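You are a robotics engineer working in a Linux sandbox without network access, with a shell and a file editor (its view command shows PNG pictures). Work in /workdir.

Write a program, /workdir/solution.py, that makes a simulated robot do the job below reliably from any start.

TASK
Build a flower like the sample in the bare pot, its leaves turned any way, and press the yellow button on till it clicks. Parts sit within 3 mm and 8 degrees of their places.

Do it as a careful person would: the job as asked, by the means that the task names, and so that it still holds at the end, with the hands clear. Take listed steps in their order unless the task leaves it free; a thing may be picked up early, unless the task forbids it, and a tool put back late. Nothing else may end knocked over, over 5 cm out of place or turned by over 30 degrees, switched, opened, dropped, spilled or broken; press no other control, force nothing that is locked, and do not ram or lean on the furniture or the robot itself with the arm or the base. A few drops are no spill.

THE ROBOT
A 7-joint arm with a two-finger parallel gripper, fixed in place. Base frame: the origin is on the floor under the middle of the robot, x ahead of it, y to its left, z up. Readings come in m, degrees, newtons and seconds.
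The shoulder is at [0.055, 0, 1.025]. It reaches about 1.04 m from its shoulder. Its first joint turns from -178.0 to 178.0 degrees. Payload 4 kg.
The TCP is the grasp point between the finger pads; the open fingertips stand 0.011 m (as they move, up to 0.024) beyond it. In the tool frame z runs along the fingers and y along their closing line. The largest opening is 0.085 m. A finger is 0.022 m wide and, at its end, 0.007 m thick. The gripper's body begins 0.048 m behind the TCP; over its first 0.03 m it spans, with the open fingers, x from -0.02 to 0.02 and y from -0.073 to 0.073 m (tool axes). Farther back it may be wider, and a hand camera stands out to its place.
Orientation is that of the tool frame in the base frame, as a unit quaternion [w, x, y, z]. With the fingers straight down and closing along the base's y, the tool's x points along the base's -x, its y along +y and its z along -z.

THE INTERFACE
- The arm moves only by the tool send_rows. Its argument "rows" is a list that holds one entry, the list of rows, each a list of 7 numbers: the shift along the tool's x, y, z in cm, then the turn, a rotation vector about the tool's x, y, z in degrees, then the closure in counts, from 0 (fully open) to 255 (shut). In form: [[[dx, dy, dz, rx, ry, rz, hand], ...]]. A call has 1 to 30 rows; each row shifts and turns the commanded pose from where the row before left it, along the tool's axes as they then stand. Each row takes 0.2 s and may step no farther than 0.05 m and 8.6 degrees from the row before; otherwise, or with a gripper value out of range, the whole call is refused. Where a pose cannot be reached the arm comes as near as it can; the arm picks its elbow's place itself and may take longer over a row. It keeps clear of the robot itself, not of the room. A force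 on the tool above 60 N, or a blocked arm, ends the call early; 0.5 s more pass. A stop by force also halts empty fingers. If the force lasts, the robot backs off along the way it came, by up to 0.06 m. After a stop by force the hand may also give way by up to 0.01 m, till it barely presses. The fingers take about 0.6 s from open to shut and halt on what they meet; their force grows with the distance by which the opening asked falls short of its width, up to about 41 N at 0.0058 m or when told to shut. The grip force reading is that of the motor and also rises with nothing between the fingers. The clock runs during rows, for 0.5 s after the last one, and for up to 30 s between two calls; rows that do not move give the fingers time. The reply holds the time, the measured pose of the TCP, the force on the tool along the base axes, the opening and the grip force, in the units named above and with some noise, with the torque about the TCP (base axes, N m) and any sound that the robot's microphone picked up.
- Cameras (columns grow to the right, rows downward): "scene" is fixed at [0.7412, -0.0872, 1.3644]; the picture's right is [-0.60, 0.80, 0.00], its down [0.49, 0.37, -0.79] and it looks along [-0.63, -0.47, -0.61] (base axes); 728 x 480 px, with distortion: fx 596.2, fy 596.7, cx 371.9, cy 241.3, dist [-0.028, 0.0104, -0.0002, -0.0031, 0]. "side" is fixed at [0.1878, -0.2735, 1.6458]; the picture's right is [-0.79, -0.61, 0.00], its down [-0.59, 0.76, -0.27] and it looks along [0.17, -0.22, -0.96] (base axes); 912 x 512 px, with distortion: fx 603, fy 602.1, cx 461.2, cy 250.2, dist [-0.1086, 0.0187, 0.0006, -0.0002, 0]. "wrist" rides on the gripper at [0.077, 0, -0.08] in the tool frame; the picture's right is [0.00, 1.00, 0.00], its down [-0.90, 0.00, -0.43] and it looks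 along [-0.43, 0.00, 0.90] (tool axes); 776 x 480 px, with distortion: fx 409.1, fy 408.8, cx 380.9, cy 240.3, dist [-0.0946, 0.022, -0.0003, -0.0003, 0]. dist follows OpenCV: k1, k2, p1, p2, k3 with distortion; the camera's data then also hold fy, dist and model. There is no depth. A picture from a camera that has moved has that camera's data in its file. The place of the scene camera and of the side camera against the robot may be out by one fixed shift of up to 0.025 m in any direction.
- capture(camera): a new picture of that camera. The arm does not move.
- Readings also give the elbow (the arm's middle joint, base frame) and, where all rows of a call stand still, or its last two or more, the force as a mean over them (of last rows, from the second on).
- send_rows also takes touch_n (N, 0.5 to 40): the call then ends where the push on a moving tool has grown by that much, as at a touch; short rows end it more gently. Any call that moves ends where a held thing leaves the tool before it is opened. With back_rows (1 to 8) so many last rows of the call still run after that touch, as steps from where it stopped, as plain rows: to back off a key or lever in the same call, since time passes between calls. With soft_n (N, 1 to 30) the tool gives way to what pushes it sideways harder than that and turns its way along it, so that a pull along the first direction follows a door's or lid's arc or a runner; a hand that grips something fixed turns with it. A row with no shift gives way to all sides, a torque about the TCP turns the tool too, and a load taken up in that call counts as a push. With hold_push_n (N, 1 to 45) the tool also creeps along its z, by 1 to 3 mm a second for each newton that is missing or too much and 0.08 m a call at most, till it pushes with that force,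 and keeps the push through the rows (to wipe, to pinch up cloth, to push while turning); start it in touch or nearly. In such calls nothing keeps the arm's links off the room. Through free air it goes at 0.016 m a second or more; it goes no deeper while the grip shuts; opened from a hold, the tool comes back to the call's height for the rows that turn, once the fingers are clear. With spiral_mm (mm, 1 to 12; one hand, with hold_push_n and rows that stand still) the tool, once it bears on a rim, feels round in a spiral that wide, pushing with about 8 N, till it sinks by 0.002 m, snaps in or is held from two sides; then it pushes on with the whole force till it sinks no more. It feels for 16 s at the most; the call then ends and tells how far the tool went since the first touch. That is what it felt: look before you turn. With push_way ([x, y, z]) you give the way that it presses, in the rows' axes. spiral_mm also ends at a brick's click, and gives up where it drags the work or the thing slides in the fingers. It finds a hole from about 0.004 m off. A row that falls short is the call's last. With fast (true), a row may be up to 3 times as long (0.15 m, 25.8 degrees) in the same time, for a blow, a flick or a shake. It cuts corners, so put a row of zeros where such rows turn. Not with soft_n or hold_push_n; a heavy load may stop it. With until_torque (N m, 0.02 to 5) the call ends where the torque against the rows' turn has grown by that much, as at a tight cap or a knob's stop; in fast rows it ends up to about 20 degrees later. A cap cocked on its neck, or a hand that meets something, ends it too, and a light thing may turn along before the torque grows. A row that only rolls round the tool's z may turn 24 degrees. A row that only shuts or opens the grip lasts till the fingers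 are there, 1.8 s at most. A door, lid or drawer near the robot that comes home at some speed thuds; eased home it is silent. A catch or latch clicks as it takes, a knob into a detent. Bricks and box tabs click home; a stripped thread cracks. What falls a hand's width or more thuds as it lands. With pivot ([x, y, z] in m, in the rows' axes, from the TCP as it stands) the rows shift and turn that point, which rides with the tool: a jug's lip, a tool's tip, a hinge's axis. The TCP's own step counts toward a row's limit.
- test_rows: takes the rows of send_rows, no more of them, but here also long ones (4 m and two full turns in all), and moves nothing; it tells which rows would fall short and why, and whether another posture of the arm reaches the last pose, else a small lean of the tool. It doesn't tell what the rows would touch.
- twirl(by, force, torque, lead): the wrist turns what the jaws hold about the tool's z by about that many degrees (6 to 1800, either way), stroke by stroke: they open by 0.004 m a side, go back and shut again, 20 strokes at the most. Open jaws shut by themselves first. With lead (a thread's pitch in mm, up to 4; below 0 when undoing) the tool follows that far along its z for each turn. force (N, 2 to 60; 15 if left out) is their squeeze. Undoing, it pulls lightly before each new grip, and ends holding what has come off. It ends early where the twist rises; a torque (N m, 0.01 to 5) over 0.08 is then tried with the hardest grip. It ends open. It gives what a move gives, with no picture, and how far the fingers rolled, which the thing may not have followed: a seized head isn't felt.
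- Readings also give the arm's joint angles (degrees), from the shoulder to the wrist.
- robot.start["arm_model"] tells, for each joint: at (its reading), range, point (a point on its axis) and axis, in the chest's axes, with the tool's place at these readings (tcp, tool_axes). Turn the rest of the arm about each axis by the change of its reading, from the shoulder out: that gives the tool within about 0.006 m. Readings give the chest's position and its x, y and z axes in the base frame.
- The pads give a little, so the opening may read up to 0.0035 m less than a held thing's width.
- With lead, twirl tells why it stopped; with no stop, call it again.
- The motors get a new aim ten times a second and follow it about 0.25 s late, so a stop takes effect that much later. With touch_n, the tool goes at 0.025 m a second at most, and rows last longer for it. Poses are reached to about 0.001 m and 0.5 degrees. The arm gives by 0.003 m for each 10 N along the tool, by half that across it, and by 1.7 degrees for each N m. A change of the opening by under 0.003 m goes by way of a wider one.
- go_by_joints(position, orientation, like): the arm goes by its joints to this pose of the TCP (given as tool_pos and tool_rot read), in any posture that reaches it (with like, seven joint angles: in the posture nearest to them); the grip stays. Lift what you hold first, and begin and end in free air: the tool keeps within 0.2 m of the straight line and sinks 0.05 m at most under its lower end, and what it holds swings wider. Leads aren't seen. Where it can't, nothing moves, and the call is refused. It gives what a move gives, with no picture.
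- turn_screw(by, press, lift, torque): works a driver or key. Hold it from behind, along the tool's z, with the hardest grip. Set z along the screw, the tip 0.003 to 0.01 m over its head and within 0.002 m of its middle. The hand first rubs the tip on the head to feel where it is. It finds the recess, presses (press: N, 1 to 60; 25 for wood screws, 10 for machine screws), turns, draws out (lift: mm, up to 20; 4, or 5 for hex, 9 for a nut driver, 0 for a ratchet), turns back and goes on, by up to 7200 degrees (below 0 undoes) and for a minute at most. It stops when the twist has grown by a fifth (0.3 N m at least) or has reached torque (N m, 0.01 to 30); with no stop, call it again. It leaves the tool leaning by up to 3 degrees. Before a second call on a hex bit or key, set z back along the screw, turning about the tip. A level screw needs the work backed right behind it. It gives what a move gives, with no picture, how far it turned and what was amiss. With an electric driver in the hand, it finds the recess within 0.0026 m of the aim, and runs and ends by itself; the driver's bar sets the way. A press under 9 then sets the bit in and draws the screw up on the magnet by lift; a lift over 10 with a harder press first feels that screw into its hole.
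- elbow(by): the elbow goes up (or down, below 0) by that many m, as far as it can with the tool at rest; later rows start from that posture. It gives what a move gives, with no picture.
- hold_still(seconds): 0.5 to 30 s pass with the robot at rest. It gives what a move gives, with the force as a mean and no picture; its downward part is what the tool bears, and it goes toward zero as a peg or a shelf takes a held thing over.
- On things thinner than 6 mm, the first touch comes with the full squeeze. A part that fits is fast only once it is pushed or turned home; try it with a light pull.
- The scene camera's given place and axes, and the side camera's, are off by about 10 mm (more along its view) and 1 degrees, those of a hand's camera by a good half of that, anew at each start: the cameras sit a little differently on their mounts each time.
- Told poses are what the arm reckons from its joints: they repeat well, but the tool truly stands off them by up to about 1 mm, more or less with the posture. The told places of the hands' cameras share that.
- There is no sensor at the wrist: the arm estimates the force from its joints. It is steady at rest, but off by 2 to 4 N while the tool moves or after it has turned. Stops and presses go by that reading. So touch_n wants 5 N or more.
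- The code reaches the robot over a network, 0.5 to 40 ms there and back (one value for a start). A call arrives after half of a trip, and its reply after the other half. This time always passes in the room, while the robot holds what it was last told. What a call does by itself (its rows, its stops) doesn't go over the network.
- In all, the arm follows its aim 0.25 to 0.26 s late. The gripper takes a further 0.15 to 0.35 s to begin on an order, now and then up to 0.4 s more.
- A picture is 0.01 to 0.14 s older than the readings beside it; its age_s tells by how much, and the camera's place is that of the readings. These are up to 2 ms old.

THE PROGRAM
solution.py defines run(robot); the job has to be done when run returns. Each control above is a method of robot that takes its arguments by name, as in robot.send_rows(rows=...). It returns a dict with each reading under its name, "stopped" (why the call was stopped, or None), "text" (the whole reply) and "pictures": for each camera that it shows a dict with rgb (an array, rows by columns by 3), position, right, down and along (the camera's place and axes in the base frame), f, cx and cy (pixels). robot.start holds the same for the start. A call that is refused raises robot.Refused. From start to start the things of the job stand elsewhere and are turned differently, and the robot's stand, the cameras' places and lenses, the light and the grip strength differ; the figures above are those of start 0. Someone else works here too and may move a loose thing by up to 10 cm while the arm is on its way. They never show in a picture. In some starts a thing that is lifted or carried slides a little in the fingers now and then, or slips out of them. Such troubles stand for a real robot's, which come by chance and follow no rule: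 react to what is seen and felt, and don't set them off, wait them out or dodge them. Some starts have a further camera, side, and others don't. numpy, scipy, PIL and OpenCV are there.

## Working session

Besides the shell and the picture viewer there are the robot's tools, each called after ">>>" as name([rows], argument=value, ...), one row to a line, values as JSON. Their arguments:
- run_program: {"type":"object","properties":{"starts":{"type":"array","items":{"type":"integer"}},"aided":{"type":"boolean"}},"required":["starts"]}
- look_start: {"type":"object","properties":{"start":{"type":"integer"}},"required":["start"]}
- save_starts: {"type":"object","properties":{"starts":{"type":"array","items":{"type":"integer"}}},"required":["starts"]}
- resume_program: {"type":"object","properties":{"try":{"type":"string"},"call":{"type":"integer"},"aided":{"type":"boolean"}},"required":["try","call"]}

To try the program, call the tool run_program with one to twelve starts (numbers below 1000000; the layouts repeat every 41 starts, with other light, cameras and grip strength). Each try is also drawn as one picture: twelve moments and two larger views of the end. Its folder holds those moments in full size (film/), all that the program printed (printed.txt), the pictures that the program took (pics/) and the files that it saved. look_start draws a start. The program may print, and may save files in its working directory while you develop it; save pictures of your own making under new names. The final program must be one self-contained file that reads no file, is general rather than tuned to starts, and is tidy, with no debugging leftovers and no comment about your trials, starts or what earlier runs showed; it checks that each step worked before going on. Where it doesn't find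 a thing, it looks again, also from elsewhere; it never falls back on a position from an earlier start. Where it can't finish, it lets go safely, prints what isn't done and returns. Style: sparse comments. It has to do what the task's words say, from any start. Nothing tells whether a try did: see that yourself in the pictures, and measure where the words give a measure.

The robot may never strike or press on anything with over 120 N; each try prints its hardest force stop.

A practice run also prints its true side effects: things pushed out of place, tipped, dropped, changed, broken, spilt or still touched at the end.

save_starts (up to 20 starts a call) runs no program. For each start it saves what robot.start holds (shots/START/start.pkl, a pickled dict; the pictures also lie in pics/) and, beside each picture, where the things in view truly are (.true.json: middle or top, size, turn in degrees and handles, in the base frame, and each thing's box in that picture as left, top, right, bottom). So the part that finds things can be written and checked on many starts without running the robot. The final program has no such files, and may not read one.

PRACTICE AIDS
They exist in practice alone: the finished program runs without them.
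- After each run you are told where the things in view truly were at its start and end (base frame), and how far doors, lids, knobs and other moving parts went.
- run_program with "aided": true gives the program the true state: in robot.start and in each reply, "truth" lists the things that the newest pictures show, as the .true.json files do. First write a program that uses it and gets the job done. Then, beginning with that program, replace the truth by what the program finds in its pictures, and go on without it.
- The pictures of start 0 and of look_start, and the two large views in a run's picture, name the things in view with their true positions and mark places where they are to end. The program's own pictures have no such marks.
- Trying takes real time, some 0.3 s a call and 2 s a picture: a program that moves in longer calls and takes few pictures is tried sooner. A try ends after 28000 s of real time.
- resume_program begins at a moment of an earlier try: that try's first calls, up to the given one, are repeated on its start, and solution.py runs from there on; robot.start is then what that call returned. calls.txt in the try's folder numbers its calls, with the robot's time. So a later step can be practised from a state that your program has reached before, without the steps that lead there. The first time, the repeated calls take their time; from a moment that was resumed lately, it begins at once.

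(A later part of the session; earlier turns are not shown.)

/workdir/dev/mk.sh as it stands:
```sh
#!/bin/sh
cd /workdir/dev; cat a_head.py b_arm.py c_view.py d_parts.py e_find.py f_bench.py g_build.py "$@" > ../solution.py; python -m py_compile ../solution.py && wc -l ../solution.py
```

```bash
cd /workdir; cat dev/f_bench.py; cat dev/z_short.py dev/z_debug.py
```

```text
STACK = ["stem", "bead", "leaves", "bead", "leaves", "petals", "button"]
SEATS = [-STEM_IN_POT] + [sum(SHAPES[kind].height for kind in STACK[1:n]) for n in range(1, len(STACK) + 1)]
STEM_TOP = SHAPES["stem"].height - STEM_IN_POT
PETALS = STACK.index("petals")
USUAL_TABLE = 0.76


def in_place(soil, n):
    """Part n of the flower, where it belongs."""
    return Part(STACK[n], soil + (SEATS[n] + SHAPES[STACK[n]].height / 2) * UP, Rot.identity())


def flower_columns(soil, count):
    """Columns round a pot with the first count parts in it."""
    tops = [(RIM + 0.001, 0.002), (0.006, STEM_TOP)]
    tops += [(SHAPES[kind].span + 0.001, SEATS[n + 1]) for n, kind in enumerate(STACK) if n]
    return [(soil[0], soil[1], radius, soil[2] + top) for radius, top in tops[:count + 1]]


def flower_pieces(soil, count):
    feet = [-SOIL, 0] + SEATS[1:]
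    return [turned([(radius, soil[2] + foot), (radius, top)]) + [x, y, 0]
            for (x, y, radius, top), foot in zip(flower_columns(soil, count), feet)]


def is_bare(view, soil):
    plants = max(shade(view, colour, soil + circle(r, 0)) for colour in ("green", "pink") for r in (0.008, 0.025))
    hole, earth = (np.median(view.sample(view.rgb, view.project(soil + circle(r, 0)))[:, 0]) for r in (0.002, 0.015))
    return plants < 0.2 and hole < 0.7 * earth


def is_missing(view, part):
    body = turned([(0.7 * part.shape.radius, z * part.shape.height) for z in (-0.2, 0.2)])
    return shade(view, part.shape.colour, part.p + part.R.apply(body)) < 0.25


class Bench:
    """What is known of the things on the table, kept up to date from the hand's camera."""

    def __init__(self, robot, arm):
        self.robot, self.arm = robot, arm
        self.mount, self.table = np.zeros(6), USUAL_TABLE
        self.pot = self.hole = self.sample = self.block = None
        self.loose, self.tumbled, self.built = [], set(), 0
        self.held, self.grasped, self.slid = None, None, False

    def columns(self, without=None, kinds=STACK):
        found = [column for part in self.loose if part is not without and part.kind in kinds
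                 for column in part.columns()]
        if self.sample is not None:
            found += flower_columns(self.sample, len(STACK))
        if self.block is not None:
            found.append((self.block[0], self.block[1], BLOCK_RADIUS, self.table + BLOCK_TOP))
        return found

    def look(self):
        arm = self.arm
        view = View(self.robot.capture(camera="wrist")["pictures"]["wrist"], self.mount)
        # A held part shows right up to the pads, but the stem is too dark there to judge its width.
        gap = arm.gap + (0 if self.held is None else -0.002 if self.held.kind == "stem" else 0.004)
        view.draw(view.free, [arm.p + arm.R.apply(piece) for piece in finger_pieces(gap)], 0)
        if self.held:
            self.check_hold(view)
        return view

    def check_hold(self, view):
        """Measures the held part and hides it in the view."""
        arm = self.arm
        part, self.slid = fit_held(view, self.grasped.carried_to(arm.p, arm.R), arm.p, arm.R)
        if part.score < 0.45:
            raise Trouble(f"the {part.kind} sits badly in the fingers")
        self.held = part.seen_from(arm.p, arm.R)
        if self.slid:
            self.grasped = self.held
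        view.draw(view.free, part.pieces(peg=True), 0, grow=3)

    def track_pots(self, view):
        """Follows both pots by their rims or their petals; returns whether the one to fill is in view."""
        free = view.free.copy()
        crowns = find_parts(view, self.table + SOIL + SEATS[PETALS], ["petals"])
        view.free = free
        soils = [at_height(crown.p, self.table + SOIL) for crown in crowns]
        for soil, score in find_rims(view, self.table):
            if score > 0.4 and all(apart(soil, other) > 0.02 for other in soils):
                soil, share = fit_pot(view, soil, False)
                if share > 0.55:
                    soils.append(soil)
        for soil in soils:
            if apart(soil, self.pot) < 0.005:
                continue
            petals = shade(view, "pink", soil + circle(0.022, SEATS[PETALS] + 0.003))
            button = shade(view, "yellow", soil + circle(0.009, SEATS[-1] - 0.008))
            known = self.sample is not None and apart(soil, self.sample) < 0.03
            if apart(soil, self.pot) < 0.02:
                self.pot = soil
            elif known or petals > 0.5 and (self.built <= PETALS or button > 0.3):
                self.sample = soil
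            elif apart(soil, self.pot) < 0.13 and (petals < 0.3 or button < 0.1):
                self.pot = soil
            elif self.sample is None and not is_bare(view, soil):
                self.sample = soil
        return any(apart(soil, self.pot) < 0.005 for soil in soils)

    def take_stock(self, view, keep=None):
        """Updates the pots and the loose parts but the one to keep; returns whether the pot is in view."""
        pot_seen, free = self.track_pots(view), view.free.copy()
        for soil, count in ((self.pot, self.built), (self.sample, len(STACK))):
            if soil is not None:
                view.draw(view.free, flower_pieces(soil, count), 0, grow=3)
                self.loose = [part for part in self.loose if part is keep or apart(part.p, soil) > 0.04]
        if keep:
            view.draw(view.free, keep.pieces(peg=True), 0, grow=2)
        stay = [part for part in self.loose if part is keep or not is_missing(view, part)]
        found = find_parts(view, self.table, set(STACK[self.built:]), self.tumbled)
        found = [new for new in found if not any(old.covers(new) and old.score > new.score for old in stay)]
        self.loose = found + [old for old in stay
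                              if not any(apart(old.p, new.p) < 0.015 or new.covers(old) for new in found)]
        for part in found:
            if part.sunk:
                self.block = part.p
        view.free = free
        return pot_seen

    def confirm(self, part):
        """A close look at a loose part; returns it as it really lies, or None if it is not there."""
        view = self.look()
        reach = int(0.02 * view.focus[0] / np.linalg.norm(part.p - view.eye))
        seen = match(view, match(view, part, reach, 0.5), 4, 0.5)
        seen = fit_resting(view, seen) if seen.score > 0.45 else None
        if seen and seen.score < 0.55:
            seen = None
        self.loose = [other for other in self.loose if other is not part] + ([seen] if seen else [])
        self.take_stock(view, seen)
        return seen

    def find_mouth(self, view):
        """The hole, or the planted stem's tip; None if the pot is not where it was."""
        soil, share = fit_pot(view, self.pot, not self.built)
        if share > 0.6 and self.built <= PETALS:
            self.pot = soil
        # A partly hidden rim tells less than the bare hole did, so only a clear change is believed.
        if not self.built or apart(self.pot, self.hole) > 0.004:
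            self.hole = self.pot
        self.pot = self.hole
        if not self.built:
            return soil if share > 0.6 else None
        stem = fit_planted(view, self.pot, SEATS[self.built])
        return stem.p + stem.axis * stem.shape.height / 2 if stem.score > 0.58 else None

    def soil_in(self, view):
        soil, share = fit_pot(view, self.pot, False)
        return soil if share > 0.6 else self.pot

    def score_next(self, view):
        """How clearly the view shows the next part in its place on the flower."""
        soil = self.soil_in(view)
        if not self.built:
            return fit_planted(view, soil, 0).score
        part = in_place(soil, self.built)
        if part.shape.blades:
            shifts = grid(*[(shift(0.001 * axis), 2) for axis in LEVEL])
            turns = [part.moved(turn(UP, yaw)) for yaw in range(0, 360 // part.shape.blades, 5)]
            part = max(turns, key=lambda part: evidence(view, part, shifts).max())
        return fit_resting(view, part).score

    def find_crown(self, view):
        """The button on the finished flower (None if it is not seen), and how far it is off the pot's axis."""
        button = fit_resting(view, match(view, in_place(self.pot, len(STACK) - 1), 20, 0.5))
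        leans = [at_height(button.p - soil, 0.0) for soil in (self.hole, self.soil_in(view))]
        return button if button.score > 0.55 else None, min(leans, key=np.linalg.norm)


_cp = Builder.change_posture
def _c(s):
    a = s.arm.reply['joint angles']; _cp(s); print('posture', _T.get('n'), [round(x) for x in a], '->', [round(x) for x in s.arm.reply['joint angles']])
Builder.change_posture = _c
_note, _J = Arm.note, []
def _n(s, r):
    _note(s, r); _J.append(r['joint angles'])
    if '(row' in r.get('text', ''): print('short', _T.get('n'), r['text'][r['text'].index('(row'):][:90])
Arm.note = _n
def _end(s):
    J = np.abs(np.array(_J[8:])).max(0).round(); raise Trouble(f'cut; max joints {J}')
Builder.make_room = _end


import pickle, builtins, traceback, functools, time
_LOG, _F, _T = [], open('dbg.txt', 'w'), {}
_NAMES = {'flower stem': 'stem', 'stem bead': 'bead', 'leaf pair': 'leaves', 'petal ring': 'petals', 'flower button': 'button'}
def _d(*a): builtins.print(*a, file=_F, flush=True)
def print(*a):
    _d('>>>', *a); builtins.print(*a)
def _mm(v): return np.round(1e3 * np.asarray(v), 1).tolist()
def _truth(kind, p):
    c = [t for t in _T.get('truth') or [] if _NAMES.get(t['name'], t['name']) == kind and 'centre' in t]
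    if not c: return ''
    t = min(c, key=lambda t: np.linalg.norm(t['centre'] - p))
    return f"err {_mm(p - t['centre'])} tilt {t['tilt']}"
class _Proxy:
    def __init__(s, r): s._r = r; s.n = 0
    def __getattr__(s, k):
        f = getattr(s._r, k)
        if k in ('start', 'Refused'): return f
        def g(**kw):
            s.n += 1; r = f(**kw); _T['n'] = s.n
            if k == 'capture': _T['truth'] = r.get('truth'); _T['pic'] = r['pictures'][kw['camera']]
            elif k in ('elbow', 'go_by_joints'): _d(f'   [{s.n}]', k, r['joint angles'])
            elif r.get('stopped') or r.get('heard'): _d(f'   [{s.n}]', k, str(r.get('stopped'))[:50], r.get('heard'), r.get('tool_pos'), r.get('wrist_force'), r.get('finger_gap'))
            return r
        return g
def _wrap(cls, name, after):
    f = getattr(cls, name)
    @functools.wraps(f)
    def g(s, *a, **k):
        r = f(s, *a, **k); after(s, r, *a, **k); return r
    setattr(cls, name, g)
_look = Bench.look
def _l(s):
    st = {k: (list(v) if k == 'loose' else v) for k, v in vars(s).items() if k not in ('robot', 'arm')}
    try: return _look(s)
    finally:
        pic = dict(_T['pic']); pic['rgb'] = cv2.imencode('.png', pic['rgb'])[1]
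        flat = lambda q: (q.kind, q.p, q.R.as_quat(), q.sunk, q.score) if isinstance(q, Part) else [flat(x) for x in q] if isinstance(q, list) else q
        _LOG.append(dict(n=_T['n'], by=traceback.extract_stack()[-2].name, pic=pic, p=s.arm.p, R=s.arm.R.as_quat(), gap=s.arm.gap, truth=_T['truth'], st={k: flat(v) for k, v in st.items()}))
        if s.held:
            w = s.held.carried_to(s.arm.p, s.arm.R)
            _d(f"  [{_T['n']}] held {s.held.score:.2f} foot {_mm(s.held.foot)} pitch {upright_pitch(s.held):.1f}", 'SLID' * bool(s.slid), _truth(w.kind, w.p))
Bench.look = _l
_wrap(Bench, 'confirm', lambda s, r, part: _d(f"  [{_T['n']}] confirm", part.kind, r and f"{r.score:.2f} at {_mm(r.p)} moved {1e3 * apart(r.p, part.p):.1f} {'lying' * bool(r.lying)} {_truth(r.kind, r.p)}"))
_wrap(Bench, 'find_mouth', lambda s, r, v: _d(f"  [{_T['n']}] mouth", r is not None and (_mm(r - s.pot), _truth('flower pot', s.pot - .028 * UP))))
_wrap(Bench, 'score_next', lambda s, r, v: _d(f"  [{_T['n']}] score_next {STACK[s.built]} {r:.2f}"))
_wrap(Builder, 'lower', lambda s, r, p, *a, **k: _d(f"  [{_T['n']}] lower off {_mm(s.arm.p - p)} F {s.arm.reply['wrist_force']}"))
_wrap(Builder, 'hover', lambda s, r, foot, yaw: _d('  hover None') if r is None else _d(f"  [{_T['n']}] hover off {_mm(r.carried_to(s.arm.p, s.arm.R).foot - foot)}"))
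_wrap(Builder, 'line_up', lambda s, r, *a: _d(f"[{_T['n']}] == {r[0].kind} grasp {np.round(angles(r[2]))} r {apart(r[1], SHOULDER):.2f} J {s.arm.reply['joint angles']}"))
_wrap(Builder, 'calibrate_on_pot', lambda s, r: _d(f"[{_T['n']}] cal", _mm(s.bench.mount[:3]), np.round(np.degrees(s.bench.mount[3:]), 2), _mm(s.bench.pot), _truth('flower pot', s.bench.pot - .028 * UP)))
_wrap(Builder, 'survey', lambda s, r: _d(f"[{_T['n']}] survey", [(q.kind, round(q.score, 2)) for q in s.bench.loose], s.bench.sample))
_wrap(Arm, 'grip', lambda s, r, gap: gap or _d(f"  [{_T['n']}] shut {s.gap} {s.reply['finger_force']}"))
_cal = calibrate
def calibrate(*a):
    r = _cal(*a); _d('  misfit', round(r[2], 2), len(a[0])); return r
_run = run
def run(robot):
    try: _run(_Proxy(robot))
    except Exception: print(traceback.format_exc()[-900:])
    finally:
        _d('cpu', round(time.process_time()), 'calls', _T.get('n')); pickle.dump(_LOG, open('looks.pkl', 'wb'))
def _crown(s, r, v):
    T = {t['name']: np.array(t['centre']) for t in _T.get('truth') or [] if 'centre' in t}
    _d(f"  [{_T['n']}] crown", r[0] and round(r[0].score, 2), _mm(r[1]), 'true', _mm(T['flower button'] - T['flower pot']) if 'flower button' in T and 'flower pot' in T else None)
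_wrap(Bench, 'find_crown', _crown)
```

```bash
cd /workdir; sed -n 1,300p dev/g_build.py
```

```text
OPENING, LOWEST_RELEASE = 0.04, 0.055
# The outlines of the hand and the flowers are generous; this much of them is given up when nothing else fits.
LEEWAY = 0.004
SIGHT = np.array([-0.35, 0.0, 0.937])
# Ways to look at a spot: the hand's twist, and its lean outward and to the left (degrees).
STANCES = [(0, 0, 0), (110, 0, 22), (110, 0, -22), (0, 25, 0), (-110, 0, 22), (-110, 0, -22)]
# Where the pot is to lie from the camera (tool axes, m) in each view that measures the camera's mount.
SIGHTINGS = ([(0.25 * SIGHT, stance) for stance in STANCES[:4]]
             + [(np.array(p), STANCES[3]) for p in ((-0.05, 0.13, 0.24), (-0.16, 0, 0.32), (-0.05, -0.13, 0.24))]
             + [(0.25 * SIGHT, stance) for stance in STANCES[4:]])
# For each kind: how high above its foot the fingertips end, and the hand's favoured pitch.
GRIPS = {"stem": (0.085, 10), "bead": (0.008, 26), "leaves": (0.0035, 20), "petals": (0.0035, 20),
         "button": (0.0015, 20)}
OUTLINE = hand_outline(OPENING)


def grasp_pose(part, yaw, pitch, table):
    """The pose that takes the part; the fingers end above petals and leaves, unless they can pass beside them."""
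    skew = wrap(2 * (part.yaw - yaw)) / 2
    beside = part.lying or part.kind == "leaves" and abs(skew) < 15
    yaw += skew * beside
    inset = min(0.006, 0.0004 * abs(pitch))
    spot = part.foot + (GRIPS[part.kind][0] - 0.002 * beside) * UP
    if part.lying:
        spot = at_height(part.p + heading(yaw) * (0.025 if part.kind == "stem" else 0.003), table + 0.001)
    spot = spot + (HALF_PAD - inset) * np.sin(np.radians(abs(pitch))) * UP
    R = orient(yaw, pitch)
    return spot - R.apply([-np.sign(pitch) * inset, 0, TIP]), R


def gripped(part, p, R):
    """The part in the tool's axes once the pads have centred it; a bead is the same either way up."""
    held = part.seen_from(p, R)
    axis = unit(held.axis * [1, 0, 1])
    R = Rot.from_rotvec(np.cross(held.axis, axis)) * held.R
    if part.lying and part.kind == "bead" and axis[0] < 0:
        R = R * Rot.from_euler("x", 180, True)
    return replace(held, p=held.p * [1, 0, 1], R=R, sunk=0.0)


def upright_pitch(held):
    return np.degrees(np.arctan2(held.axis[0], -held.axis[2]))


def hand_at(held, foot, yaw):
    """The pose that holds the part upright with its foot at that point."""
    R = orient(yaw, upright_pitch(held))
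    return foot - R.apply(held.foot), R


class Builder:
    def __init__(self, robot):
        self.robot, self.arm = robot, Arm(robot)
        self.bench = Bench(robot, self.arm)
        self.source = self.lost_at = None
        self.offered, self.leeway, self.doubts, self.poor_sights = False, 0.0, [], []

    def safe_height(self, R, held=None):
        """The tool's height at which the hand and what it holds pass over a whole flower."""
        held = held or self.bench.held
        points = np.vstack([OUTLINE] + (held.pieces() if held else []))
        return self.bench.table + SOIL + SEATS[-1] + 0.02 - R.apply(points)[:, 2].min()

    def move(self, p, R=None, **options):
        arm, bench = self.arm, self.bench
        arrived = arm.go(p, R, **options)
        if bench.held and (arm.gap < 2 * bench.held.shape.radius - 0.005 or "left the tool" in arm.reply["text"]):
            kind, bench.held, self.lost_at = bench.held.kind, None, arm.p
            bench.tumbled.add(kind)
            arm.note(self.robot.hold_still(seconds=2))
            raise Trouble(f"the {kind} slipped out of the fingers")
        if not arrived and "touch" not in options:
            raise Trouble("the arm met something")
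        return arrived

    def rise(self, height=0.0):
        height = max(height, self.safe_height(self.arm.goal_R))
        if self.arm.aim_p[2] < height - 0.004:
            self.move(at_height(self.arm.aim_p, height))

    def change_posture(self):
        """Goes by the joints, high above the table, to the posture with the elbow up and in front."""
        arm, ahead = self.arm, bearing(self.arm.p)
        R = orient(ahead, 10)
        p = at_height(SHOULDER + 0.48 * heading(ahead), self.safe_height(R) + 0.12)
        with suppress(OutOfReach):
            self.rise()
            self.move(p, R)
        if arm.p[2] > self.safe_height(arm.R) + 0.05:
            with suppress(self.robot.Refused):
                arm.note(self.robot.go_by_joints(position=p.tolist(), orientation=np.roll(R.as_quat(), 1).tolist(),
                                                 like=[float(ahead), 20, 0, 90, 0, 70, 0]))
        arm.resync()

    def unwind(self):
        """The elbow drifts aside as the arm swings to and fro, till the shoulder would run out of travel."""
        arm = self.arm
        if abs(arm.reply["joint angles"][2]) > 25:
            arm.note(self.robot.elbow(by=0.25))
        if abs(arm.reply["joint angles"][2]) > 85:
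            self.change_posture()

    def travel(self, p, R, again=True):
        """Up, across above everything, and down."""
        try:
            height = max(self.safe_height(R), self.safe_height(self.arm.goal_R))
            self.rise(height)
            self.unwind()
            if p[2] < height - 0.004:
                self.move(at_height(p, height), R)
            self.move(p, R, rest=1)
        except OutOfReach:
            if not again:
                raise
            self.change_posture()
            self.travel(p, R, again=False)

    def lower(self, p, R, step=0.005, touches=(8, 8)):
        """Goes down by feel and returns how far short it stays; the second go gets past a light catch."""
        for touch in touches:
            if self.move(p, R, step=step, touch=touch) or self.arm.p[2] - p[2] < 0.004:
                break
        return self.arm.p[2] - p[2]

    def let_go(self):
        self.bench.held = None
        self.arm.resync()
        self.arm.grip(OPENING)
        self.move(self.arm.p + 0.012 * UP, step=0.01)
        self.rise()

    def ease(self, p, R, columns, held=None):
        """How much room a low pose and the way up from it leave, less a little for the arm's strain."""
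        effort = max(strain(p, R), strain(at_height(p, self.safe_height(R, held)), R))
        if effort >= 1:
            return -1.0
        room = clearance(p + R.apply(OUTLINE), columns) + self.leeway
        return room if room < 0.001 else min(room, 0.02) * (1 - 2 * max(effort - 0.7, 0))

    def view_from(self, spot, sight, twist=0, out=25, left=0):
        """A view of the spot in the nearest stance that the arm can take, or None."""
        b = bearing(spot)
        for more in sorted(range(-40, 45, 5), key=abs):
            lean = (out + more) * heading(b) + left * heading(b + 90)
            R = Rot.from_rotvec(np.cross(lean, UP), degrees=True) * orient(b + twist)
            for stretch in (1, 1.08, 1.16, 1.28):
                p = spot - R.apply(stretch * sight + EYE)
                if strain(p, R) < 1 and p[2] > self.safe_height(R):
                    try:
                        self.travel(p, R)
                    except OutOfReach:
                        return None
                    return self.bench.look()
        return None

    def views_round(self, anchor, rings=(0, 0.22, 0.44), twists=(0, 110, -110)):
        """Views of the table ever farther round the anchor, then again from other sides."""
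        for twist in twists:
            for ring in rings:
                for angle in np.linspace(0, 360, int(ring / 0.04) + 1, endpoint=False):
                    spot = at_height(anchor + ring * heading(bearing(anchor) + 90 + angle), self.bench.table)
                    lean = 25 * heading(twist) + 60 * ring * heading(90 + angle + bearing(anchor) - bearing(spot))
                    view = 0.22 < apart(spot, SHOULDER) < 1.0 and self.view_from(spot, 0.4 * SIGHT, twist, *lean[:2])
                    if view:
                        yield view

    def bare_pot_in(self, view):
        for level in self.bench.table + np.array([0, -0.012, 0.012]):
            for soil, score in find_rims(view, level):
                if score > 0.4:
                    soil, share = fit_pot(view, soil, True, depth=0.01)
                    if share > 0.6 and is_bare(view, soil):
                        return soil
        return None

    def views_for_pot(self):
        """Views of where the fixed cameras show a rim, then of the table in front of the arm."""
        pictures = self.robot.start["pictures"]
        rims = [rim for name in pictures for rim in find_rims(View(pictures[name]), self.bench.table)]
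        for soil, score in sorted(rims, key=lambda rim: -rim[1]):
            view = self.view_from(soil, 0.34 * SIGHT) if score > 0.4 and apart(soil, SHOULDER) < 0.95 else None
            if view:
                yield view
        yield from self.views_round(SHOULDER + 0.55 * heading(bearing(self.robot.start["tool_pos"])))

    def calibrate_on_pot(self):
        """Finds the bare pot, and from several views of it how the camera really sits on the hand."""
        bench = self.bench
        for _ in range(4):
            pot = next((soil for soil in map(self.bare_pot_in, self.views_for_pot()) if soil is not None), None)
            if pot is None:
                break
            views, soils = [], []
            for sight, stance in SIGHTINGS:
                view = self.view_from(pot, sight, *stance)
                soil = self.bare_pot_in(view) if view else None
                if soil is not None:
                    if apart(soil, pot) > 0.025:
                        pot, views, soils = at_height(soil, pot[2]), [], []
                    views.append(view)
                    soils.append(soil)
            if len(views) >= len(SIGHTINGS) - 2:
                mount, pot, misfit = calibrate(views, soils)
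                if misfit < 3:
                    bench.mount, bench.pot, bench.hole, bench.table = mount, pot, pot, pot[2] - SOIL
                    for view in views:
                        view.remount(mount)
                        bench.take_stock(view)
                    return
        raise Trouble("the bare pot was not found")

    def middle(self):
        return np.mean([self.bench.pot] + [part.p for part in self.bench.loose], 0)

    def survey(self):
        bench = self.bench
        for view in self.views_round(self.middle(), (0, 0.22), (0,)):
            bench.take_stock(view)
            kinds = [part.kind for part in bench.loose]
            if bench.sample is not None and all(kinds.count(kind) >= STACK.count(kind) for kind in STACK):
                return

    def candidates(self, kind):
        return [part for part in self.bench.loose
                if part.kind == kind and sum(apart(part.p, doubt) < 0.02 for doubt in self.doubts) < 2]

    def search(self, kind):
        views = self.views_round(self.middle() if self.lost_at is None else self.lost_at)
        if self.lost_at is not None:
            for view in islice(views, 1):
                self.bench.take_stock(view)
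        while not self.candidates(kind):
            view = next(views, None)
            if view is None:
                raise Lost(f"no {kind} was found where the hand can take it")
            self.bench.take_stock(view)
        return self.candidates(kind)

    def release_point(self):
        """Where the next part's foot is taken; low parts slide down by themselves, lest they lever the stem aside."""
        bench = self.bench
        return bench.pot + (max(SEATS[bench.built], LOWEST_RELEASE) if bench.built else SEATS[0]) * UP

    def plan_setting(self, held, foot):
        """The ease and the yaw of the best way to hold the part upright there."""
        columns = self.bench.columns()
        columns += flower_columns(self.bench.pot, 0 if apart(foot, self.bench.pot) < 0.01 else self.bench.built)
        return max((self.ease(*hand_at(held, foot, yaw), columns, held) - 1e-6 * abs(twist), yaw)
                   for twist in range(-140, 141, 10) for yaw in [bearing(foot) + twist])

    def ways_to_take(self, part, built):
        """For each pitch, the ease and the yaw of the best grasp while so many parts are in the pot."""
        bench = self.bench
        columns = bench.columns(part, STACK[built:]) + flower_columns(bench.pot, built)
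        yaws, pitches = bearing(part.p) + np.arange(-140, 141, 10), (0, 5, 10, 20, 26, 32, 38)
        if part.lying:
            yaws, pitches = [part.yaw] if part.kind == "stem" else [part.yaw, part.yaw + 180], range(-38, -13, 6)
        for pitch in pitches:
            poses = [grasp_pose(part, yaw, pitch, bench.table) for yaw in yaws]
            lowest, options = min(p[2] for p, R in poses), []
            for p, R in poses:
                yaw, taking = angles(R)[0], self.ease(p, R, columns, gripped(part, p, R))
                if taking > 0:
                    options.append((taking - 3 * (p[2] - lowest) - 1e-6 * abs(wrap(yaw - bearing(p))), yaw, pitch))
            if options:
                yield max(options)

    def plan_grasps(self, part, favoured):
        """The merit, yaw and pitch of grasps; if it is the part's turn, of those with which it can be put on."""
        bench, plans = self.bench, []
        for taking, yaw, pitch in self.ways_to_take(part, bench.built):
            held = gripped(part, *grasp_pose(part, yaw, pitch, bench.table))
            setting = self.plan_setting(held, self.release_point())[0] if part.kind == STACK[bench.built] else 0.02
            if setting > 0:
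                plans.append((taking + setting - 0.0002 * abs(pitch - (-32 if part.lying else favoured)), yaw, pitch))
        return plans

    def cramped(self, part):
        """Whether the growing flower will take away the room that the hand needs for the part."""
        last_turn = max(n for n, kind in enumerate(STACK) if kind == part.kind)
        if last_turn <= self.bench.built or apart(part.p, self.bench.pot) > 0.17:
            return False
        now, then = (max(self.ways_to_take(part, built), default=[0.0])[0] for built in (self.bench.built, last_turn))
        return then < min(0.005, 0.7 * now)

    def line_up(self, kind, favoured):
        """Brings the open hand close above a part of that kind, a cramped one first; returns it and the grasp."""
        bench = self.bench
        for _ in range(8):
            parts = self.search(kind)
            ranks = [0.02 * part.score + self.cramped(part) for part in parts]
            plans = [(rank + merit, yaw, pitch, part)
                     for rank, part in zip(ranks, parts) for merit, yaw, pitch in self.plan_grasps(part, favoured)]
            if not plans:
                self.doubts += [part.p for part in parts]
                self.lost_at, self.leeway = parts[0].p, LEEWAY
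                continue
            _, yaw, pitch, part = max(plans, key=lambda plan: plan[0])
```

```bash
cd /workdir; sed -n 300,600p dev/g_build.py
```

```text
            _, yaw, pitch, part = max(plans, key=lambda plan: plan[0])
            p, R = grasp_pose(part, yaw, pitch, bench.table)
            self.arm.set_gap(OPENING)
            for close in (False, True):
                if close:
                    self.travel(at_height(p, part.top + 0.045), R)
                else:
                    self.travel(at_height(p, self.safe_height(R)), orient(yaw, max(pitch, 0)))
                planned, part = part, bench.confirm(part)
                if part is None:
                    self.doubts.append(planned.p)
                    break
                p, R = grasp_pose(part, yaw, pitch, bench.table)
                columns = bench.columns(part) + flower_columns(bench.pot, bench.built)
                if apart(part.p, planned.p) > 0.006 or self.ease(p, R, columns) <= 0:
                    break
            else:
                return part, p, R
        raise Trouble(f"the {kind} could not be made out")

    def pick(self, kind, favoured):
        arm, bench = self.arm, self.bench
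        part, p, R = self.line_up(kind, favoured)
        if self.lower(p, R, 0.015) > 0.004:
            raise Trouble(f"the fingers met something beside the {kind}")
        if not arm.close_on(part):
            raise Trouble(f"the fingers did not close on the {kind}")
        bench.loose.remove(part)
        bench.held = bench.grasped = gripped(part, arm.p, arm.R)
        self.source, self.lost_at = part, None
        self.move(p + 0.03 * UP, step=0.01)
        self.rise()

    def free_spots(self, span):
        """Where the held part was taken, and points between things; those with room and off the pots first."""
        bench = self.bench
        things = [self.source.p, bench.pot] + [part.p for part in bench.loose]
        spots = things[:1] + [a + share * (b - a) for a, b in combinations(things, 2) for share in (0.5, 0.35, 0.65)]
        columns = bench.columns() + flower_columns(bench.pot, bench.built)
        pots = [soil for soil in (bench.pot, bench.sample) if soil is not None]
        return sorted((at_height(spot, bench.table) for spot in spots),
                      key=lambda spot: (-min(clearance(spot[None], columns), span + 0.02),
                                        -min([0.14] + [apart(spot, soil) for soil in pots])))

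    def put_back(self):
        bench, held = self.bench, self.bench.held
        feet = self.free_spots(held.shape.span)
        if held.kind == "stem" and bench.block is not None:
            feet = [at_height(bench.block, bench.table + BLOCK_TOP - STEM_IN_BLOCK)]
        plans = ((self.plan_setting(held, foot), foot) for foot in feet)
        (_, yaw), foot = next((plan for plan in plans if plan[0][0] > 0), ((0, bearing(feet[0])), feet[0]))
        p, R = hand_at(held, foot, yaw)
        self.travel(p + 0.035 * UP, R)
        self.lower(p - 0.002 * UP, R)
        self.lost_at = foot
        self.let_go()

    def mouth(self):
        return self.bench.pot + (STEM_TOP if self.bench.built else 0) * UP

    def clear_sight(self, view, yaw):
        """A pose beside the mouth from which the fingers and the held part do not hide it, and that has not failed."""
        bench, mouth = self.bench, self.mouth()
        depths = (0, 0.008, min(0.04, STEM_TOP - SEATS[bench.built])) if bench.built else (0,)
        points = np.vstack([mouth + circle(0.008, -depth, 12) for depth in depths])
        options = []
        for r in (0.025, 0.035, 0.045, 0.06, 0.075):
            for angle in range(0, 360, 30):
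                p, R = hand_at(bench.held, mouth + r * heading(yaw + angle) + 0.013 * UP, yaw)
                slant = np.degrees(np.arccos(unit(p + R.apply(EYE) - mouth)[2]))
                shown = view.shows(self.arm.p + (self.arm.R * R.inv()).apply(points - p)).mean()
                if strain(p, R) < 1 and clearance(p + R.apply(OUTLINE), bench.columns()) > 0.005:
                    failures = sum(apart(p, other) < 0.025 for other in self.poor_sights)
                    options.append((shown - r - 0.01 * max(14 - slant, 0) - 0.3 * failures, p, R))
        if not options:
            raise Trouble("there is no room beside the pot")
        return max(options, key=lambda option: option[0])[1:]

    def aim(self):
        """Brings the held part beside the pot; returns the yaw to put it on with, and the mouth."""
        bench = self.bench
        for _ in range(6):
            pot = bench.pot
            ease, yaw = self.plan_setting(bench.held, self.release_point())
            if ease <= 0:
                raise Trouble("the pot cannot be reached with this grip")
            p, R = hand_at(bench.held, self.mouth() - 0.04 * heading(yaw), yaw)
            self.travel(at_height(p, self.safe_height(R)), R)
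            view = bench.look()
            bench.take_stock(view)
            if apart(bench.pot, pot) > 0.006:
                continue
            self.move(*self.clear_sight(view, yaw), rest=1)
            mouth = bench.find_mouth(bench.look())
            if mouth is not None:
                return yaw, mouth
            self.poor_sights.append(self.arm.p)
            next((view for view in self.views_round(bench.pot, (0, 0.1)) if bench.take_stock(view)), None)
        raise Trouble("the pot could not be made out")

    def hover(self, foot, yaw):
        """Holds the part's foot at that point; returns the part as held, or None if the pot has gone."""
        bench = self.bench
        for _ in range(4):
            p, R = hand_at(bench.held, foot, yaw)
            self.move(p, R, step=0.025, rest=1)
            self.arm.resync()
            self.move(p, R, rest=1)
            held = bench.held
            if fit_pot(bench.look(), bench.pot, False)[1] < 0.5:
                return None
            if not bench.slid:
                return held
        raise Trouble(f"the {held.kind} keeps sliding in the fingers")

    def put_on(self):
        """Returns once the held part has been felt to go on, and is let go."""
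        join = {"stem": self.plant, "button": self.snap_on}.get(self.bench.held.kind, self.thread)
        for nudge in ([0, 0], [0, 0], [1.5, 0], [-1.5, 0], [0, 1.5], [0, -1.5]):
            yaw, mouth = self.aim()
            above = mouth + (nudge[0] * heading(yaw) + nudge[1] * heading(yaw + 90) + 5 * UP) / 1000
            held = self.hover(above, yaw)
            if held:
                self.offered, self.arm.heard = True, ""
                if join(held, above, yaw):
                    return self.let_go()
                self.move(*hand_at(held, above + 0.008 * UP, yaw), step=0.01)
                self.offered = False
        raise Trouble(f"the {self.bench.held.kind} would not go on")

    def plant(self, stem, _above, yaw):
        """Whether the stem meets the bottom of the hole, and nothing before."""
        return 0.003 < self.lower(*hand_at(stem, self.release_point() - 0.007 * UP, yaw)) < 0.013

    def thread(self, part, above, yaw):
        """Takes the part over the stem's tip, then on towards the pot's axis; returns whether nothing held it up."""
        return (self.lower(*hand_at(part, above - 0.016 * UP, yaw)) < 0.004
                and self.lower(*hand_at(part, self.release_point(), yaw)) < 0.005)

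    def clicked(self):
        return "snap" in self.arm.heard or "click" in self.arm.heard

    def press(self, p, R):
        for touch in (10, 20):
            if not self.clicked():
                self.move(p, R, step=0.003, touch=touch)

    def snap_on(self, button, above, yaw):
        """Presses the button home, and by it sets the stem upright; returns whether it went on."""
        arm, bench = self.arm, self.bench
        foot = at_height(above, self.release_point()[2] - 0.002)
        p, R = hand_at(button, foot, yaw)
        if self.lower(p, R) < 0.007:
            self.press(p - 0.008 * UP, R)
        if not self.clicked():
            bench.look()
            return bench.held.carried_to(arm.p, arm.R).foot[2] - foot[2] < 0.0045
        self.move(at_height(arm.goal_p, arm.p[2]), touch=10)
        self.straighten(at_height(foot - bench.pot, 0.0))
        return True

    def straighten(self, lean):
        """The stem has play in the pot, and comes back part of the way when it is let go."""
        beyond = min(0.4 * np.linalg.norm(lean), 0.001) * unit(lean)
        self.move(self.arm.goal_p - lean - beyond, step=0.001, rest=2, touch=10)

    def press_with_fingertips(self):
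        arm, bench = self.arm, self.bench
        button = Part("button", np.array([0, 0, TIP + SHAPES["button"].height / 2]), Rot.from_euler("x", 180, True))
        foot = bench.pot + SEATS[-2] * UP
        p, R = hand_at(button, foot, self.plan_setting(button, foot)[1])
        arm.set_gap(0)
        self.travel(p + 0.015 * UP, R)
        self.press(p - 0.01 * UP, R)
        self.move(p + 0.02 * UP, step=0.01)
        self.rise()

    def is_on(self, felt):
        """Whether the next part sits on the flower; in doubt, what was felt counts unless a spare one lies about."""
        bench, kind, best = self.bench, STACK[self.bench.built], 0.0
        for stance in [None] * felt + STANCES[:3]:
            view = self.view_from(bench.pot + 0.04 * UP, 0.24 * SIGHT, *stance) if stance else bench.look()
            if view:
                bench.take_stock(view)
                best = max(best, bench.score_next(view))
                if best > (0.7 if kind == "leaves" else 0.62):
                    return True
        return felt and len(self.candidates(kind)) < STACK[bench.built:].count(kind)

    def recover(self):
        """Leaves the hand empty, open and up."""
        for _ in range(3):
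            try:
                self.arm.resync()
                return self.put_back() if self.bench.held and not self.clicked() else self.let_go()
            except (Trouble, self.robot.Refused) as trouble:
                print(f"While clearing the hand: {trouble}.")
        self.bench.held = None
        self.arm.grip(OPENING)

    def make_room(self):
        """Sets cramped parts aside while the pot is still bare."""
        bench = self.bench
        for kind in 2 * STACK[1:]:
            if not any(map(self.cramped, self.candidates(kind))):
                continue
            try:
                self.pick(kind, GRIPS[kind][1])
                self.put_back()
            except Trouble as trouble:
                print(f"While making room: {trouble}.")
                self.recover()
            self.search(kind)
            if len(self.candidates(kind)) < STACK.count(kind):
                bench.tumbled.add(kind)

    def add_next(self):
        kind, self.leeway, self.poor_sights = STACK[self.bench.built], 0.0, []
        for change in (0, 0, -10, 10, -20, 0, 10, -10):
            self.offered = felt = False
            try:
                self.pick(kind, GRIPS[kind][1] + change)
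                self.put_on()
                felt = True
            except Lost:
                raise
            except Trouble as trouble:
                print(f"Trying again: {trouble}.")
                self.recover()
            if self.offered:
                if self.is_on(felt):
                    self.bench.built += 1
                    return
                print(f"Trying again: the {kind} did not stay on.")
                self.bench.tumbled.add(kind)
        raise Trouble(f"the {kind} could not be put on")

    def set_upright(self, button, lean):
        grasped = self.bench.grasped
        p, R = hand_at(grasped, button.foot + 0.001 * UP, self.plan_setting(grasped, button.foot)[1])
        self.arm.set_gap(OPENING)
        self.travel(p + 0.025 * UP, R)
        if self.lower(p, R) < 0.003 and self.arm.close_on(button):
            self.straighten(lean)
        self.let_go()

    def inspect(self):
        """Looks at the flower from well above and mends a lean; returns whether it is seen to stand upright."""
        bench = self.bench
        for stance in STANCES[:4]:
            view = self.view_from(bench.pot + 0.06 * UP, 0.26 * SIGHT, *stance)
            if view is None or not bench.track_pots(view):
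                continue
            button, lean = bench.find_crown(view)
            if button and np.linalg.norm(lean) < 0.0022:
                return True
            if button:
                self.set_upright(button, lean)
        return False

    def build(self):
        self.arm.note(self.robot.elbow(by=0.25))
        self.arm.resync()
        self.calibrate_on_pot()
        self.survey()
        self.make_room()
        while self.bench.built < len(STACK):
            self.add_next()
        if not self.clicked():
            self.press_with_fingertips()
        if not self.inspect():
            raise Trouble("the flower was not seen to stand upright")
        if not self.clicked():
            raise Trouble("the button was pressed, but no click was heard")


def run(robot):
    builder = Builder(robot)
    try:
        builder.build()
    except (Trouble, robot.Refused) as trouble:
        builder.recover()
        print(f"Stopped: {trouble}. Not put on: {', '.join(STACK[builder.bench.built:]) or 'nothing'}.")
    else:
        print("The flower is built and the button clicked.")
```

```bash
cd /workdir; dev/mk.sh z_debug.py z_short.py
```

```text
1551 ../solution.py
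```

>>> run_program(starts=[165,313,323,309,326,337], aided=true)

```text
start 165: the program ran to its end; ended at 62 s after 30 calls; force stops 0; side effects: none; picture: runs/038_start165/film.png
truly, at the start (base frame, m): flower pot middle [0.546, 0.445, 0.788], turned -3.0 degrees; flower stem middle [0.357, 0.515, 0.833], turned 12.0 degrees; stem bead middle [0.413, 0.322, 0.773], turned 13.0 degrees; leaf pair middle [0.41, 0.4, 0.766], turned -74.0 degrees; stem bead middle [0.519, 0.524, 0.773], turned 36.0 degrees; leaf pair middle [0.323, 0.35, 0.766], turned -125.0 degrees; petal ring middle [0.792, 0.31, 0.766], turned 86.0 degrees; flower button middle [0.557, 0.309, 0.769], turned 129.0 degrees
truly, at the end (base frame, m): flower pot middle [0.546, 0.445, 0.788], turned -3.0 degrees; flower stem middle [0.357, 0.515, 0.833], turned 12.0 degrees; stem bead middle [0.413, 0.322, 0.773], turned 13.0 degrees; leaf pair middle [0.41, 0.4, 0.766], turned -74.0 degrees; stem bead middle [0.519, 0.524, 0.773], turned 36.0 degrees; leaf pair middle [0.323, 0.35, 0.766], turned -125.0 degrees; petal ring middle [0.792, 0.31, 0.766], turned 86.0 degrees; flower button middle [0.557, 0.309, 0.769], turned 129.0 degrees; drying block middle [0.357, 0.515, 0.774], turned 12.0 degrees; sample flower middle [0.669, 0.412, 0.843], turned -18.0 degrees; flat paintbrush middle [0.447, 0.628, 0.772], turned 90.0 degrees
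truly, parts that move: right table drawer slides from 0 (shut) to 330 (open) mm: 0 at the start, 0 to 0 on the way, 0 at the end; silver bottle flip lid turns from 0 (shut) to 150 (open) degrees: -0 at the start, -0 to -0 on the way, -0 at the end
posture 4 [132, -16, 127, 86, 13, 84, 175] -> [0, 15, 7, 82, -2, 73, 2]
Stopped: cut; max joints [ 67.  60.  40.  97.  39.  98. 114.]. Not put on: stem, bead, leaves, bead, leaves, petals, button.

start 313: the program ran to its end; ended at 60 s after 31 calls; force stops 0; side effects: none; picture: runs/038_start313/film.png
truly, at the start (base frame, m): flower pot middle [0.729, 0.141, 0.788], turned 33.0 degrees; flower stem middle [0.526, 0.194, 0.833], turned -16.0 degrees; stem bead middle [0.767, -0.031, 0.773], turned -131.0 degrees; leaf pair middle [0.397, 0.264, 0.766], turned 79.0 degrees; stem bead middle [0.658, -0.029, 0.773], turned -105.0 degrees; leaf pair middle [0.433, 0.131, 0.766], turned -66.0 degrees; petal ring middle [0.756, -0.15, 0.766], turned -105.0 degrees; flower button middle [0.518, 0.062, 0.769], turned -128.0 degrees; drying block middle [0.526, 0.194, 0.774], turned -16.0 degrees
truly, at the end (base frame, m): flower pot middle [0.729, 0.141, 0.788], turned 33.0 degrees; flower stem middle [0.526, 0.194, 0.833], turned -16.0 degrees; stem bead middle [0.767, -0.031, 0.773], turned -131.0 degrees; leaf pair middle [0.397, 0.264, 0.766], turned 79.0 degrees; stem bead middle [0.658, -0.029, 0.773], turned -105.0 degrees; leaf pair middle [0.433, 0.131, 0.766], turned -66.0 degrees; petal ring middle [0.756, -0.15, 0.766], turned -105.0 degrees; flower button middle [0.518, 0.062, 0.769], turned -128.0 degrees; drying block middle [0.526, 0.194, 0.774], turned -16.0 degrees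; flat paintbrush middle [0.725, 0.306, 0.772], turned 45.0 degrees; sample flower middle [0.824, 0.041, 0.843], turned -77.0 degrees; clay heart middle [0.714, 0.409, 0.774], turned -135.0 degrees; water pot middle [0.607, 0.514, 0.8], turned -135.0 degrees; clay flower middle [0.826, 0.375, 0.789], turned -135.0 degrees; silver bottle flip lid middle [0.884, 0.418, 0.872], turned to -0.0 degrees (shut 0.0, open 150.0)
truly, parts that move: silver bottle flip lid turns from 0 (shut) to 150 (open) degrees: -0 at the start, -0 to -0 on the way, -0 at the end
posture 4 [136, -9, 123, 93, 8, 82, 166] -> [10, 15, 4, 82, -1, 74, 1]
Stopped: cut; max joints [ 39.  59.  48. 100.  43.  99. 116.]. Not put on: stem, bead, leaves, bead, leaves, petals, button.

start 323: the program ran to its end; ended at 62 s after 30 calls; force stops 0; side effects: none; picture: runs/038_start323/film.png
truly, at the start (base frame, m): flower pot middle [0.73, 0.099, 0.788], turned -36.0 degrees; flower stem middle [0.588, 0.221, 0.833], turned -51.0 degrees; stem bead middle [0.527, 0.061, 0.773], turned 106.0 degrees; leaf pair middle [0.436, 0.135, 0.766], turned -57.0 degrees; stem bead middle [0.649, 0.004, 0.773], turned 116.0 degrees; leaf pair middle [0.552, 0.146, 0.766], turned 122.0 degrees; petal ring middle [0.748, -0.105, 0.766], turned 79.0 degrees; flower button middle [0.661, 0.159, 0.769], turned -3.0 degrees; drying block middle [0.588, 0.221, 0.774], turned -51.0 degrees; sample flower middle [0.844, -0.002, 0.843], turned -47.0 degrees
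truly, at the end (base frame, m): flower pot middle [0.73, 0.099, 0.788], turned -36.0 degrees; flower stem middle [0.588, 0.221, 0.833], turned -51.0 degrees; stem bead middle [0.527, 0.061, 0.773], turned 106.0 degrees; leaf pair middle [0.436, 0.135, 0.766], turned -57.0 degrees; stem bead middle [0.649, 0.004, 0.773], turned 116.0 degrees; leaf pair middle [0.552, 0.146, 0.766], turned 122.0 degrees; petal ring middle [0.748, -0.105, 0.766], turned 79.0 degrees; flower button middle [0.661, 0.159, 0.769], turned -3.0 degrees; drying block middle [0.588, 0.221, 0.774], turned -51.0 degrees; sample flower middle [0.844, -0.002, 0.843], turned -47.0 degrees; flat paintbrush middle [0.76, 0.27, 0.772], turned 45.0 degrees
truly, parts that move: silver bottle flip lid turns from 0 (shut) to 150 (open) degrees: -0 at the start, -0 to -0 on the way, -0 at the end
posture 4 [148, -19, 142, 92, 12, 73, 172] -> [5, 15, 8, 82, -3, 73, 3]
Stopped: cut; max joints [ 35.  56.  34. 100.  43.  96. 118.]. Not put on: stem, bead, leaves, bead, leaves, petals, button.

start 309: the program ran to its end; ended at 53 s after 27 calls; force stops 0; side effects: none; picture: runs/038_start309/film.png
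truly, at the start (base frame, m): flower pot middle [0.648, 0.112, 0.788], turned -42.0 degrees; flower stem middle [0.488, 0.214, 0.833], turned -38.0 degrees; stem bead middle [0.365, 0.169, 0.773], turned -73.0 degrees; leaf pair middle [0.517, 0.089, 0.766], turned -157.0 degrees; stem bead middle [0.585, 0.034, 0.773], turned -124.0 degrees; leaf pair middle [0.382, 0.073, 0.766], turned 139.0 degrees; petal ring middle [0.635, -0.094, 0.766], turned -36.0 degrees; flower button middle [0.744, -0.105, 0.769], turned -162.0 degrees; drying block middle [0.488, 0.214, 0.774], turned -38.0 degrees; sample flower middle [0.763, 0.03, 0.843], turned -63.0 degrees
truly, at the end (base frame, m): flower pot middle [0.648, 0.112, 0.788], turned -42.0 degrees; flower stem middle [0.488, 0.214, 0.833], turned -38.0 degrees; stem bead middle [0.365, 0.169, 0.773], turned -73.0 degrees; leaf pair middle [0.517, 0.089, 0.766], turned -157.0 degrees; stem bead middle [0.585, 0.034, 0.773], turned -124.0 degrees; leaf pair middle [0.382, 0.073, 0.766], turned 139.0 degrees; petal ring middle [0.635, -0.094, 0.766], turned -36.0 degrees; flower button middle [0.744, -0.105, 0.769], turned -162.0 degrees; drying block middle [0.488, 0.214, 0.774], turned -38.0 degrees; sample flower middle [0.763, 0.03, 0.843], turned -63.0 degrees; flat paintbrush middle [0.689, 0.27, 0.772], turned 45.0 degrees
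truly, parts that move: silver bottle flip lid turns from 0 (shut) to 150 (open) degrees: -0 at the start, -0 to -0 on the way, -0 at the end
Stopped: cut; max joints [ 39.  50.  37. 112.  46.  98. 117.]. Not put on: stem, bead, leaves, bead, leaves, petals, button.

start 326: the program ran to its end; ended at 59 s after 32 calls; force stops 0; side effects: none; picture: runs/038_start326/film.png
truly, at the start (base frame, m): flower pot middle [0.677, 0.203, 0.788], turned 167.0 degrees; flower stem middle [0.544, 0.318, 0.833], turned -41.0 degrees; stem bead middle [0.39, 0.277, 0.773], turned -26.0 degrees; leaf pair middle [0.469, 0.241, 0.766], turned -159.0 degrees; stem bead middle [0.557, 0.189, 0.773], turned -60.0 degrees; leaf pair middle [0.428, 0.132, 0.766], turned -33.0 degrees; petal ring middle [0.592, 0.083, 0.766], turned -48.0 degrees; flower button middle [0.658, -0.106, 0.769], turned -125.0 degrees; sample flower middle [0.744, 0.066, 0.843], turned -55.0 degrees; drying block middle [0.544, 0.318, 0.774], turned -41.0 degrees
truly, at the end (base frame, m): flower pot middle [0.677, 0.203, 0.788], turned 167.0 degrees; flower stem middle [0.544, 0.318, 0.833], turned -41.0 degrees; stem bead middle [0.39, 0.277, 0.773], turned -26.0 degrees; leaf pair middle [0.469, 0.241, 0.766], turned -159.0 degrees; stem bead middle [0.557, 0.189, 0.773], turned -60.0 degrees; leaf pair middle [0.428, 0.132, 0.766], turned -33.0 degrees; petal ring middle [0.592, 0.083, 0.766], turned -48.0 degrees; flower button middle [0.658, -0.106, 0.769], turned -125.0 degrees; drying block middle [0.544, 0.318, 0.774], turned -41.0 degrees; flat paintbrush middle [0.689, 0.341, 0.772], turned 45.0 degrees; clay heart middle [0.679, 0.444, 0.774], turned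 -135.0 degrees; water pot middle [0.572, 0.549, 0.8], turned -135.0 degrees; sample flower middle [0.744, 0.066, 0.843], turned -55.0 degrees
truly, parts that move: silver bottle flip lid turns from 0 (shut) to 150 (open) degrees: -0 at the start, -0 to -0 on the way, -0 at the end; right table drawer slides from 0 (shut) to 330 (open) mm: 0 at the start, 0 to 0 on the way, 0 at the end
Stopped: cut; max joints [ 51.  53.  47. 107.  47.  94. 125.]. Not put on: stem, bead, leaves, bead, leaves, petals, button.

start 337: the program ran to its end; ended at 55 s after 28 calls; force stops 0; side effects: none; picture: runs/038_start337/film.png
truly, at the start (base frame, m): flower pot middle [0.44, -0.317, 0.788], turned 69.0 degrees; flower stem middle [0.482, -0.174, 0.833], turned -101.0 degrees; stem bead middle [0.327, -0.112, 0.773], turned -20.0 degrees; leaf pair middle [0.316, -0.226, 0.766], turned 17.0 degrees; stem bead middle [0.318, -0.385, 0.773], turned 127.0 degrees; leaf pair middle [0.463, -0.041, 0.766], turned 135.0 degrees; petal ring middle [0.384, -0.48, 0.766], turned 169.0 degrees; flower button middle [0.291, -0.464, 0.769], turned -100.0 degrees; drying block middle [0.482, -0.174, 0.774], turned -101.0 degrees; water pot middle [0.693, -0.016, 0.8], turned 180.0 degrees; tea biscuit middle [0.725, 0.138, 0.792], turned 177.0 degrees; tea biscuit middle [0.731, 0.122, 0.79], turned 177.0 degrees; grape middle [0.754, 0.083, 0.799], turned 180.0 degrees; grape middle [0.741, 0.091, 0.785], turned 180.0 degrees; grape middle [0.767, 0.066, 0.807], turned 180.0 degrees; grape middle [0.775, 0.092, 0.822], turned 180.0 degrees
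truly, at the end (base frame, m): flower pot middle [0.44, -0.317, 0.788], turned 69.0 degrees; flower stem middle [0.482, -0.174, 0.833], turned -101.0 degrees; stem bead middle [0.327, -0.112, 0.773], turned -20.0 degrees; leaf pair middle [0.316, -0.226, 0.766], turned 17.0 degrees; stem bead middle [0.318, -0.385, 0.773], turned 127.0 degrees; leaf pair middle [0.463, -0.041, 0.766], turned 135.0 degrees; petal ring middle [0.384, -0.48, 0.766], turned 169.0 degrees; flower button middle [0.291, -0.464, 0.769], turned -100.0 degrees; drying block middle [0.482, -0.174, 0.774], turned -101.0 degrees; sample flower middle [0.506, -0.478, 0.843], turned -81.0 degrees; flat paintbrush middle [0.628, -0.247, 0.772], turned 0.0 degrees
truly, parts that move: silver bottle flip lid turns from 0 (shut) to 150 (open) degrees: -0 at the start, -0 to -0 on the way, -0 at the end
Stopped: cut; max joints [ 50.  38.  45. 121.  41.  93. 121.]. Not put on: stem, bead, leaves, bead, leaves, petals, button.
```

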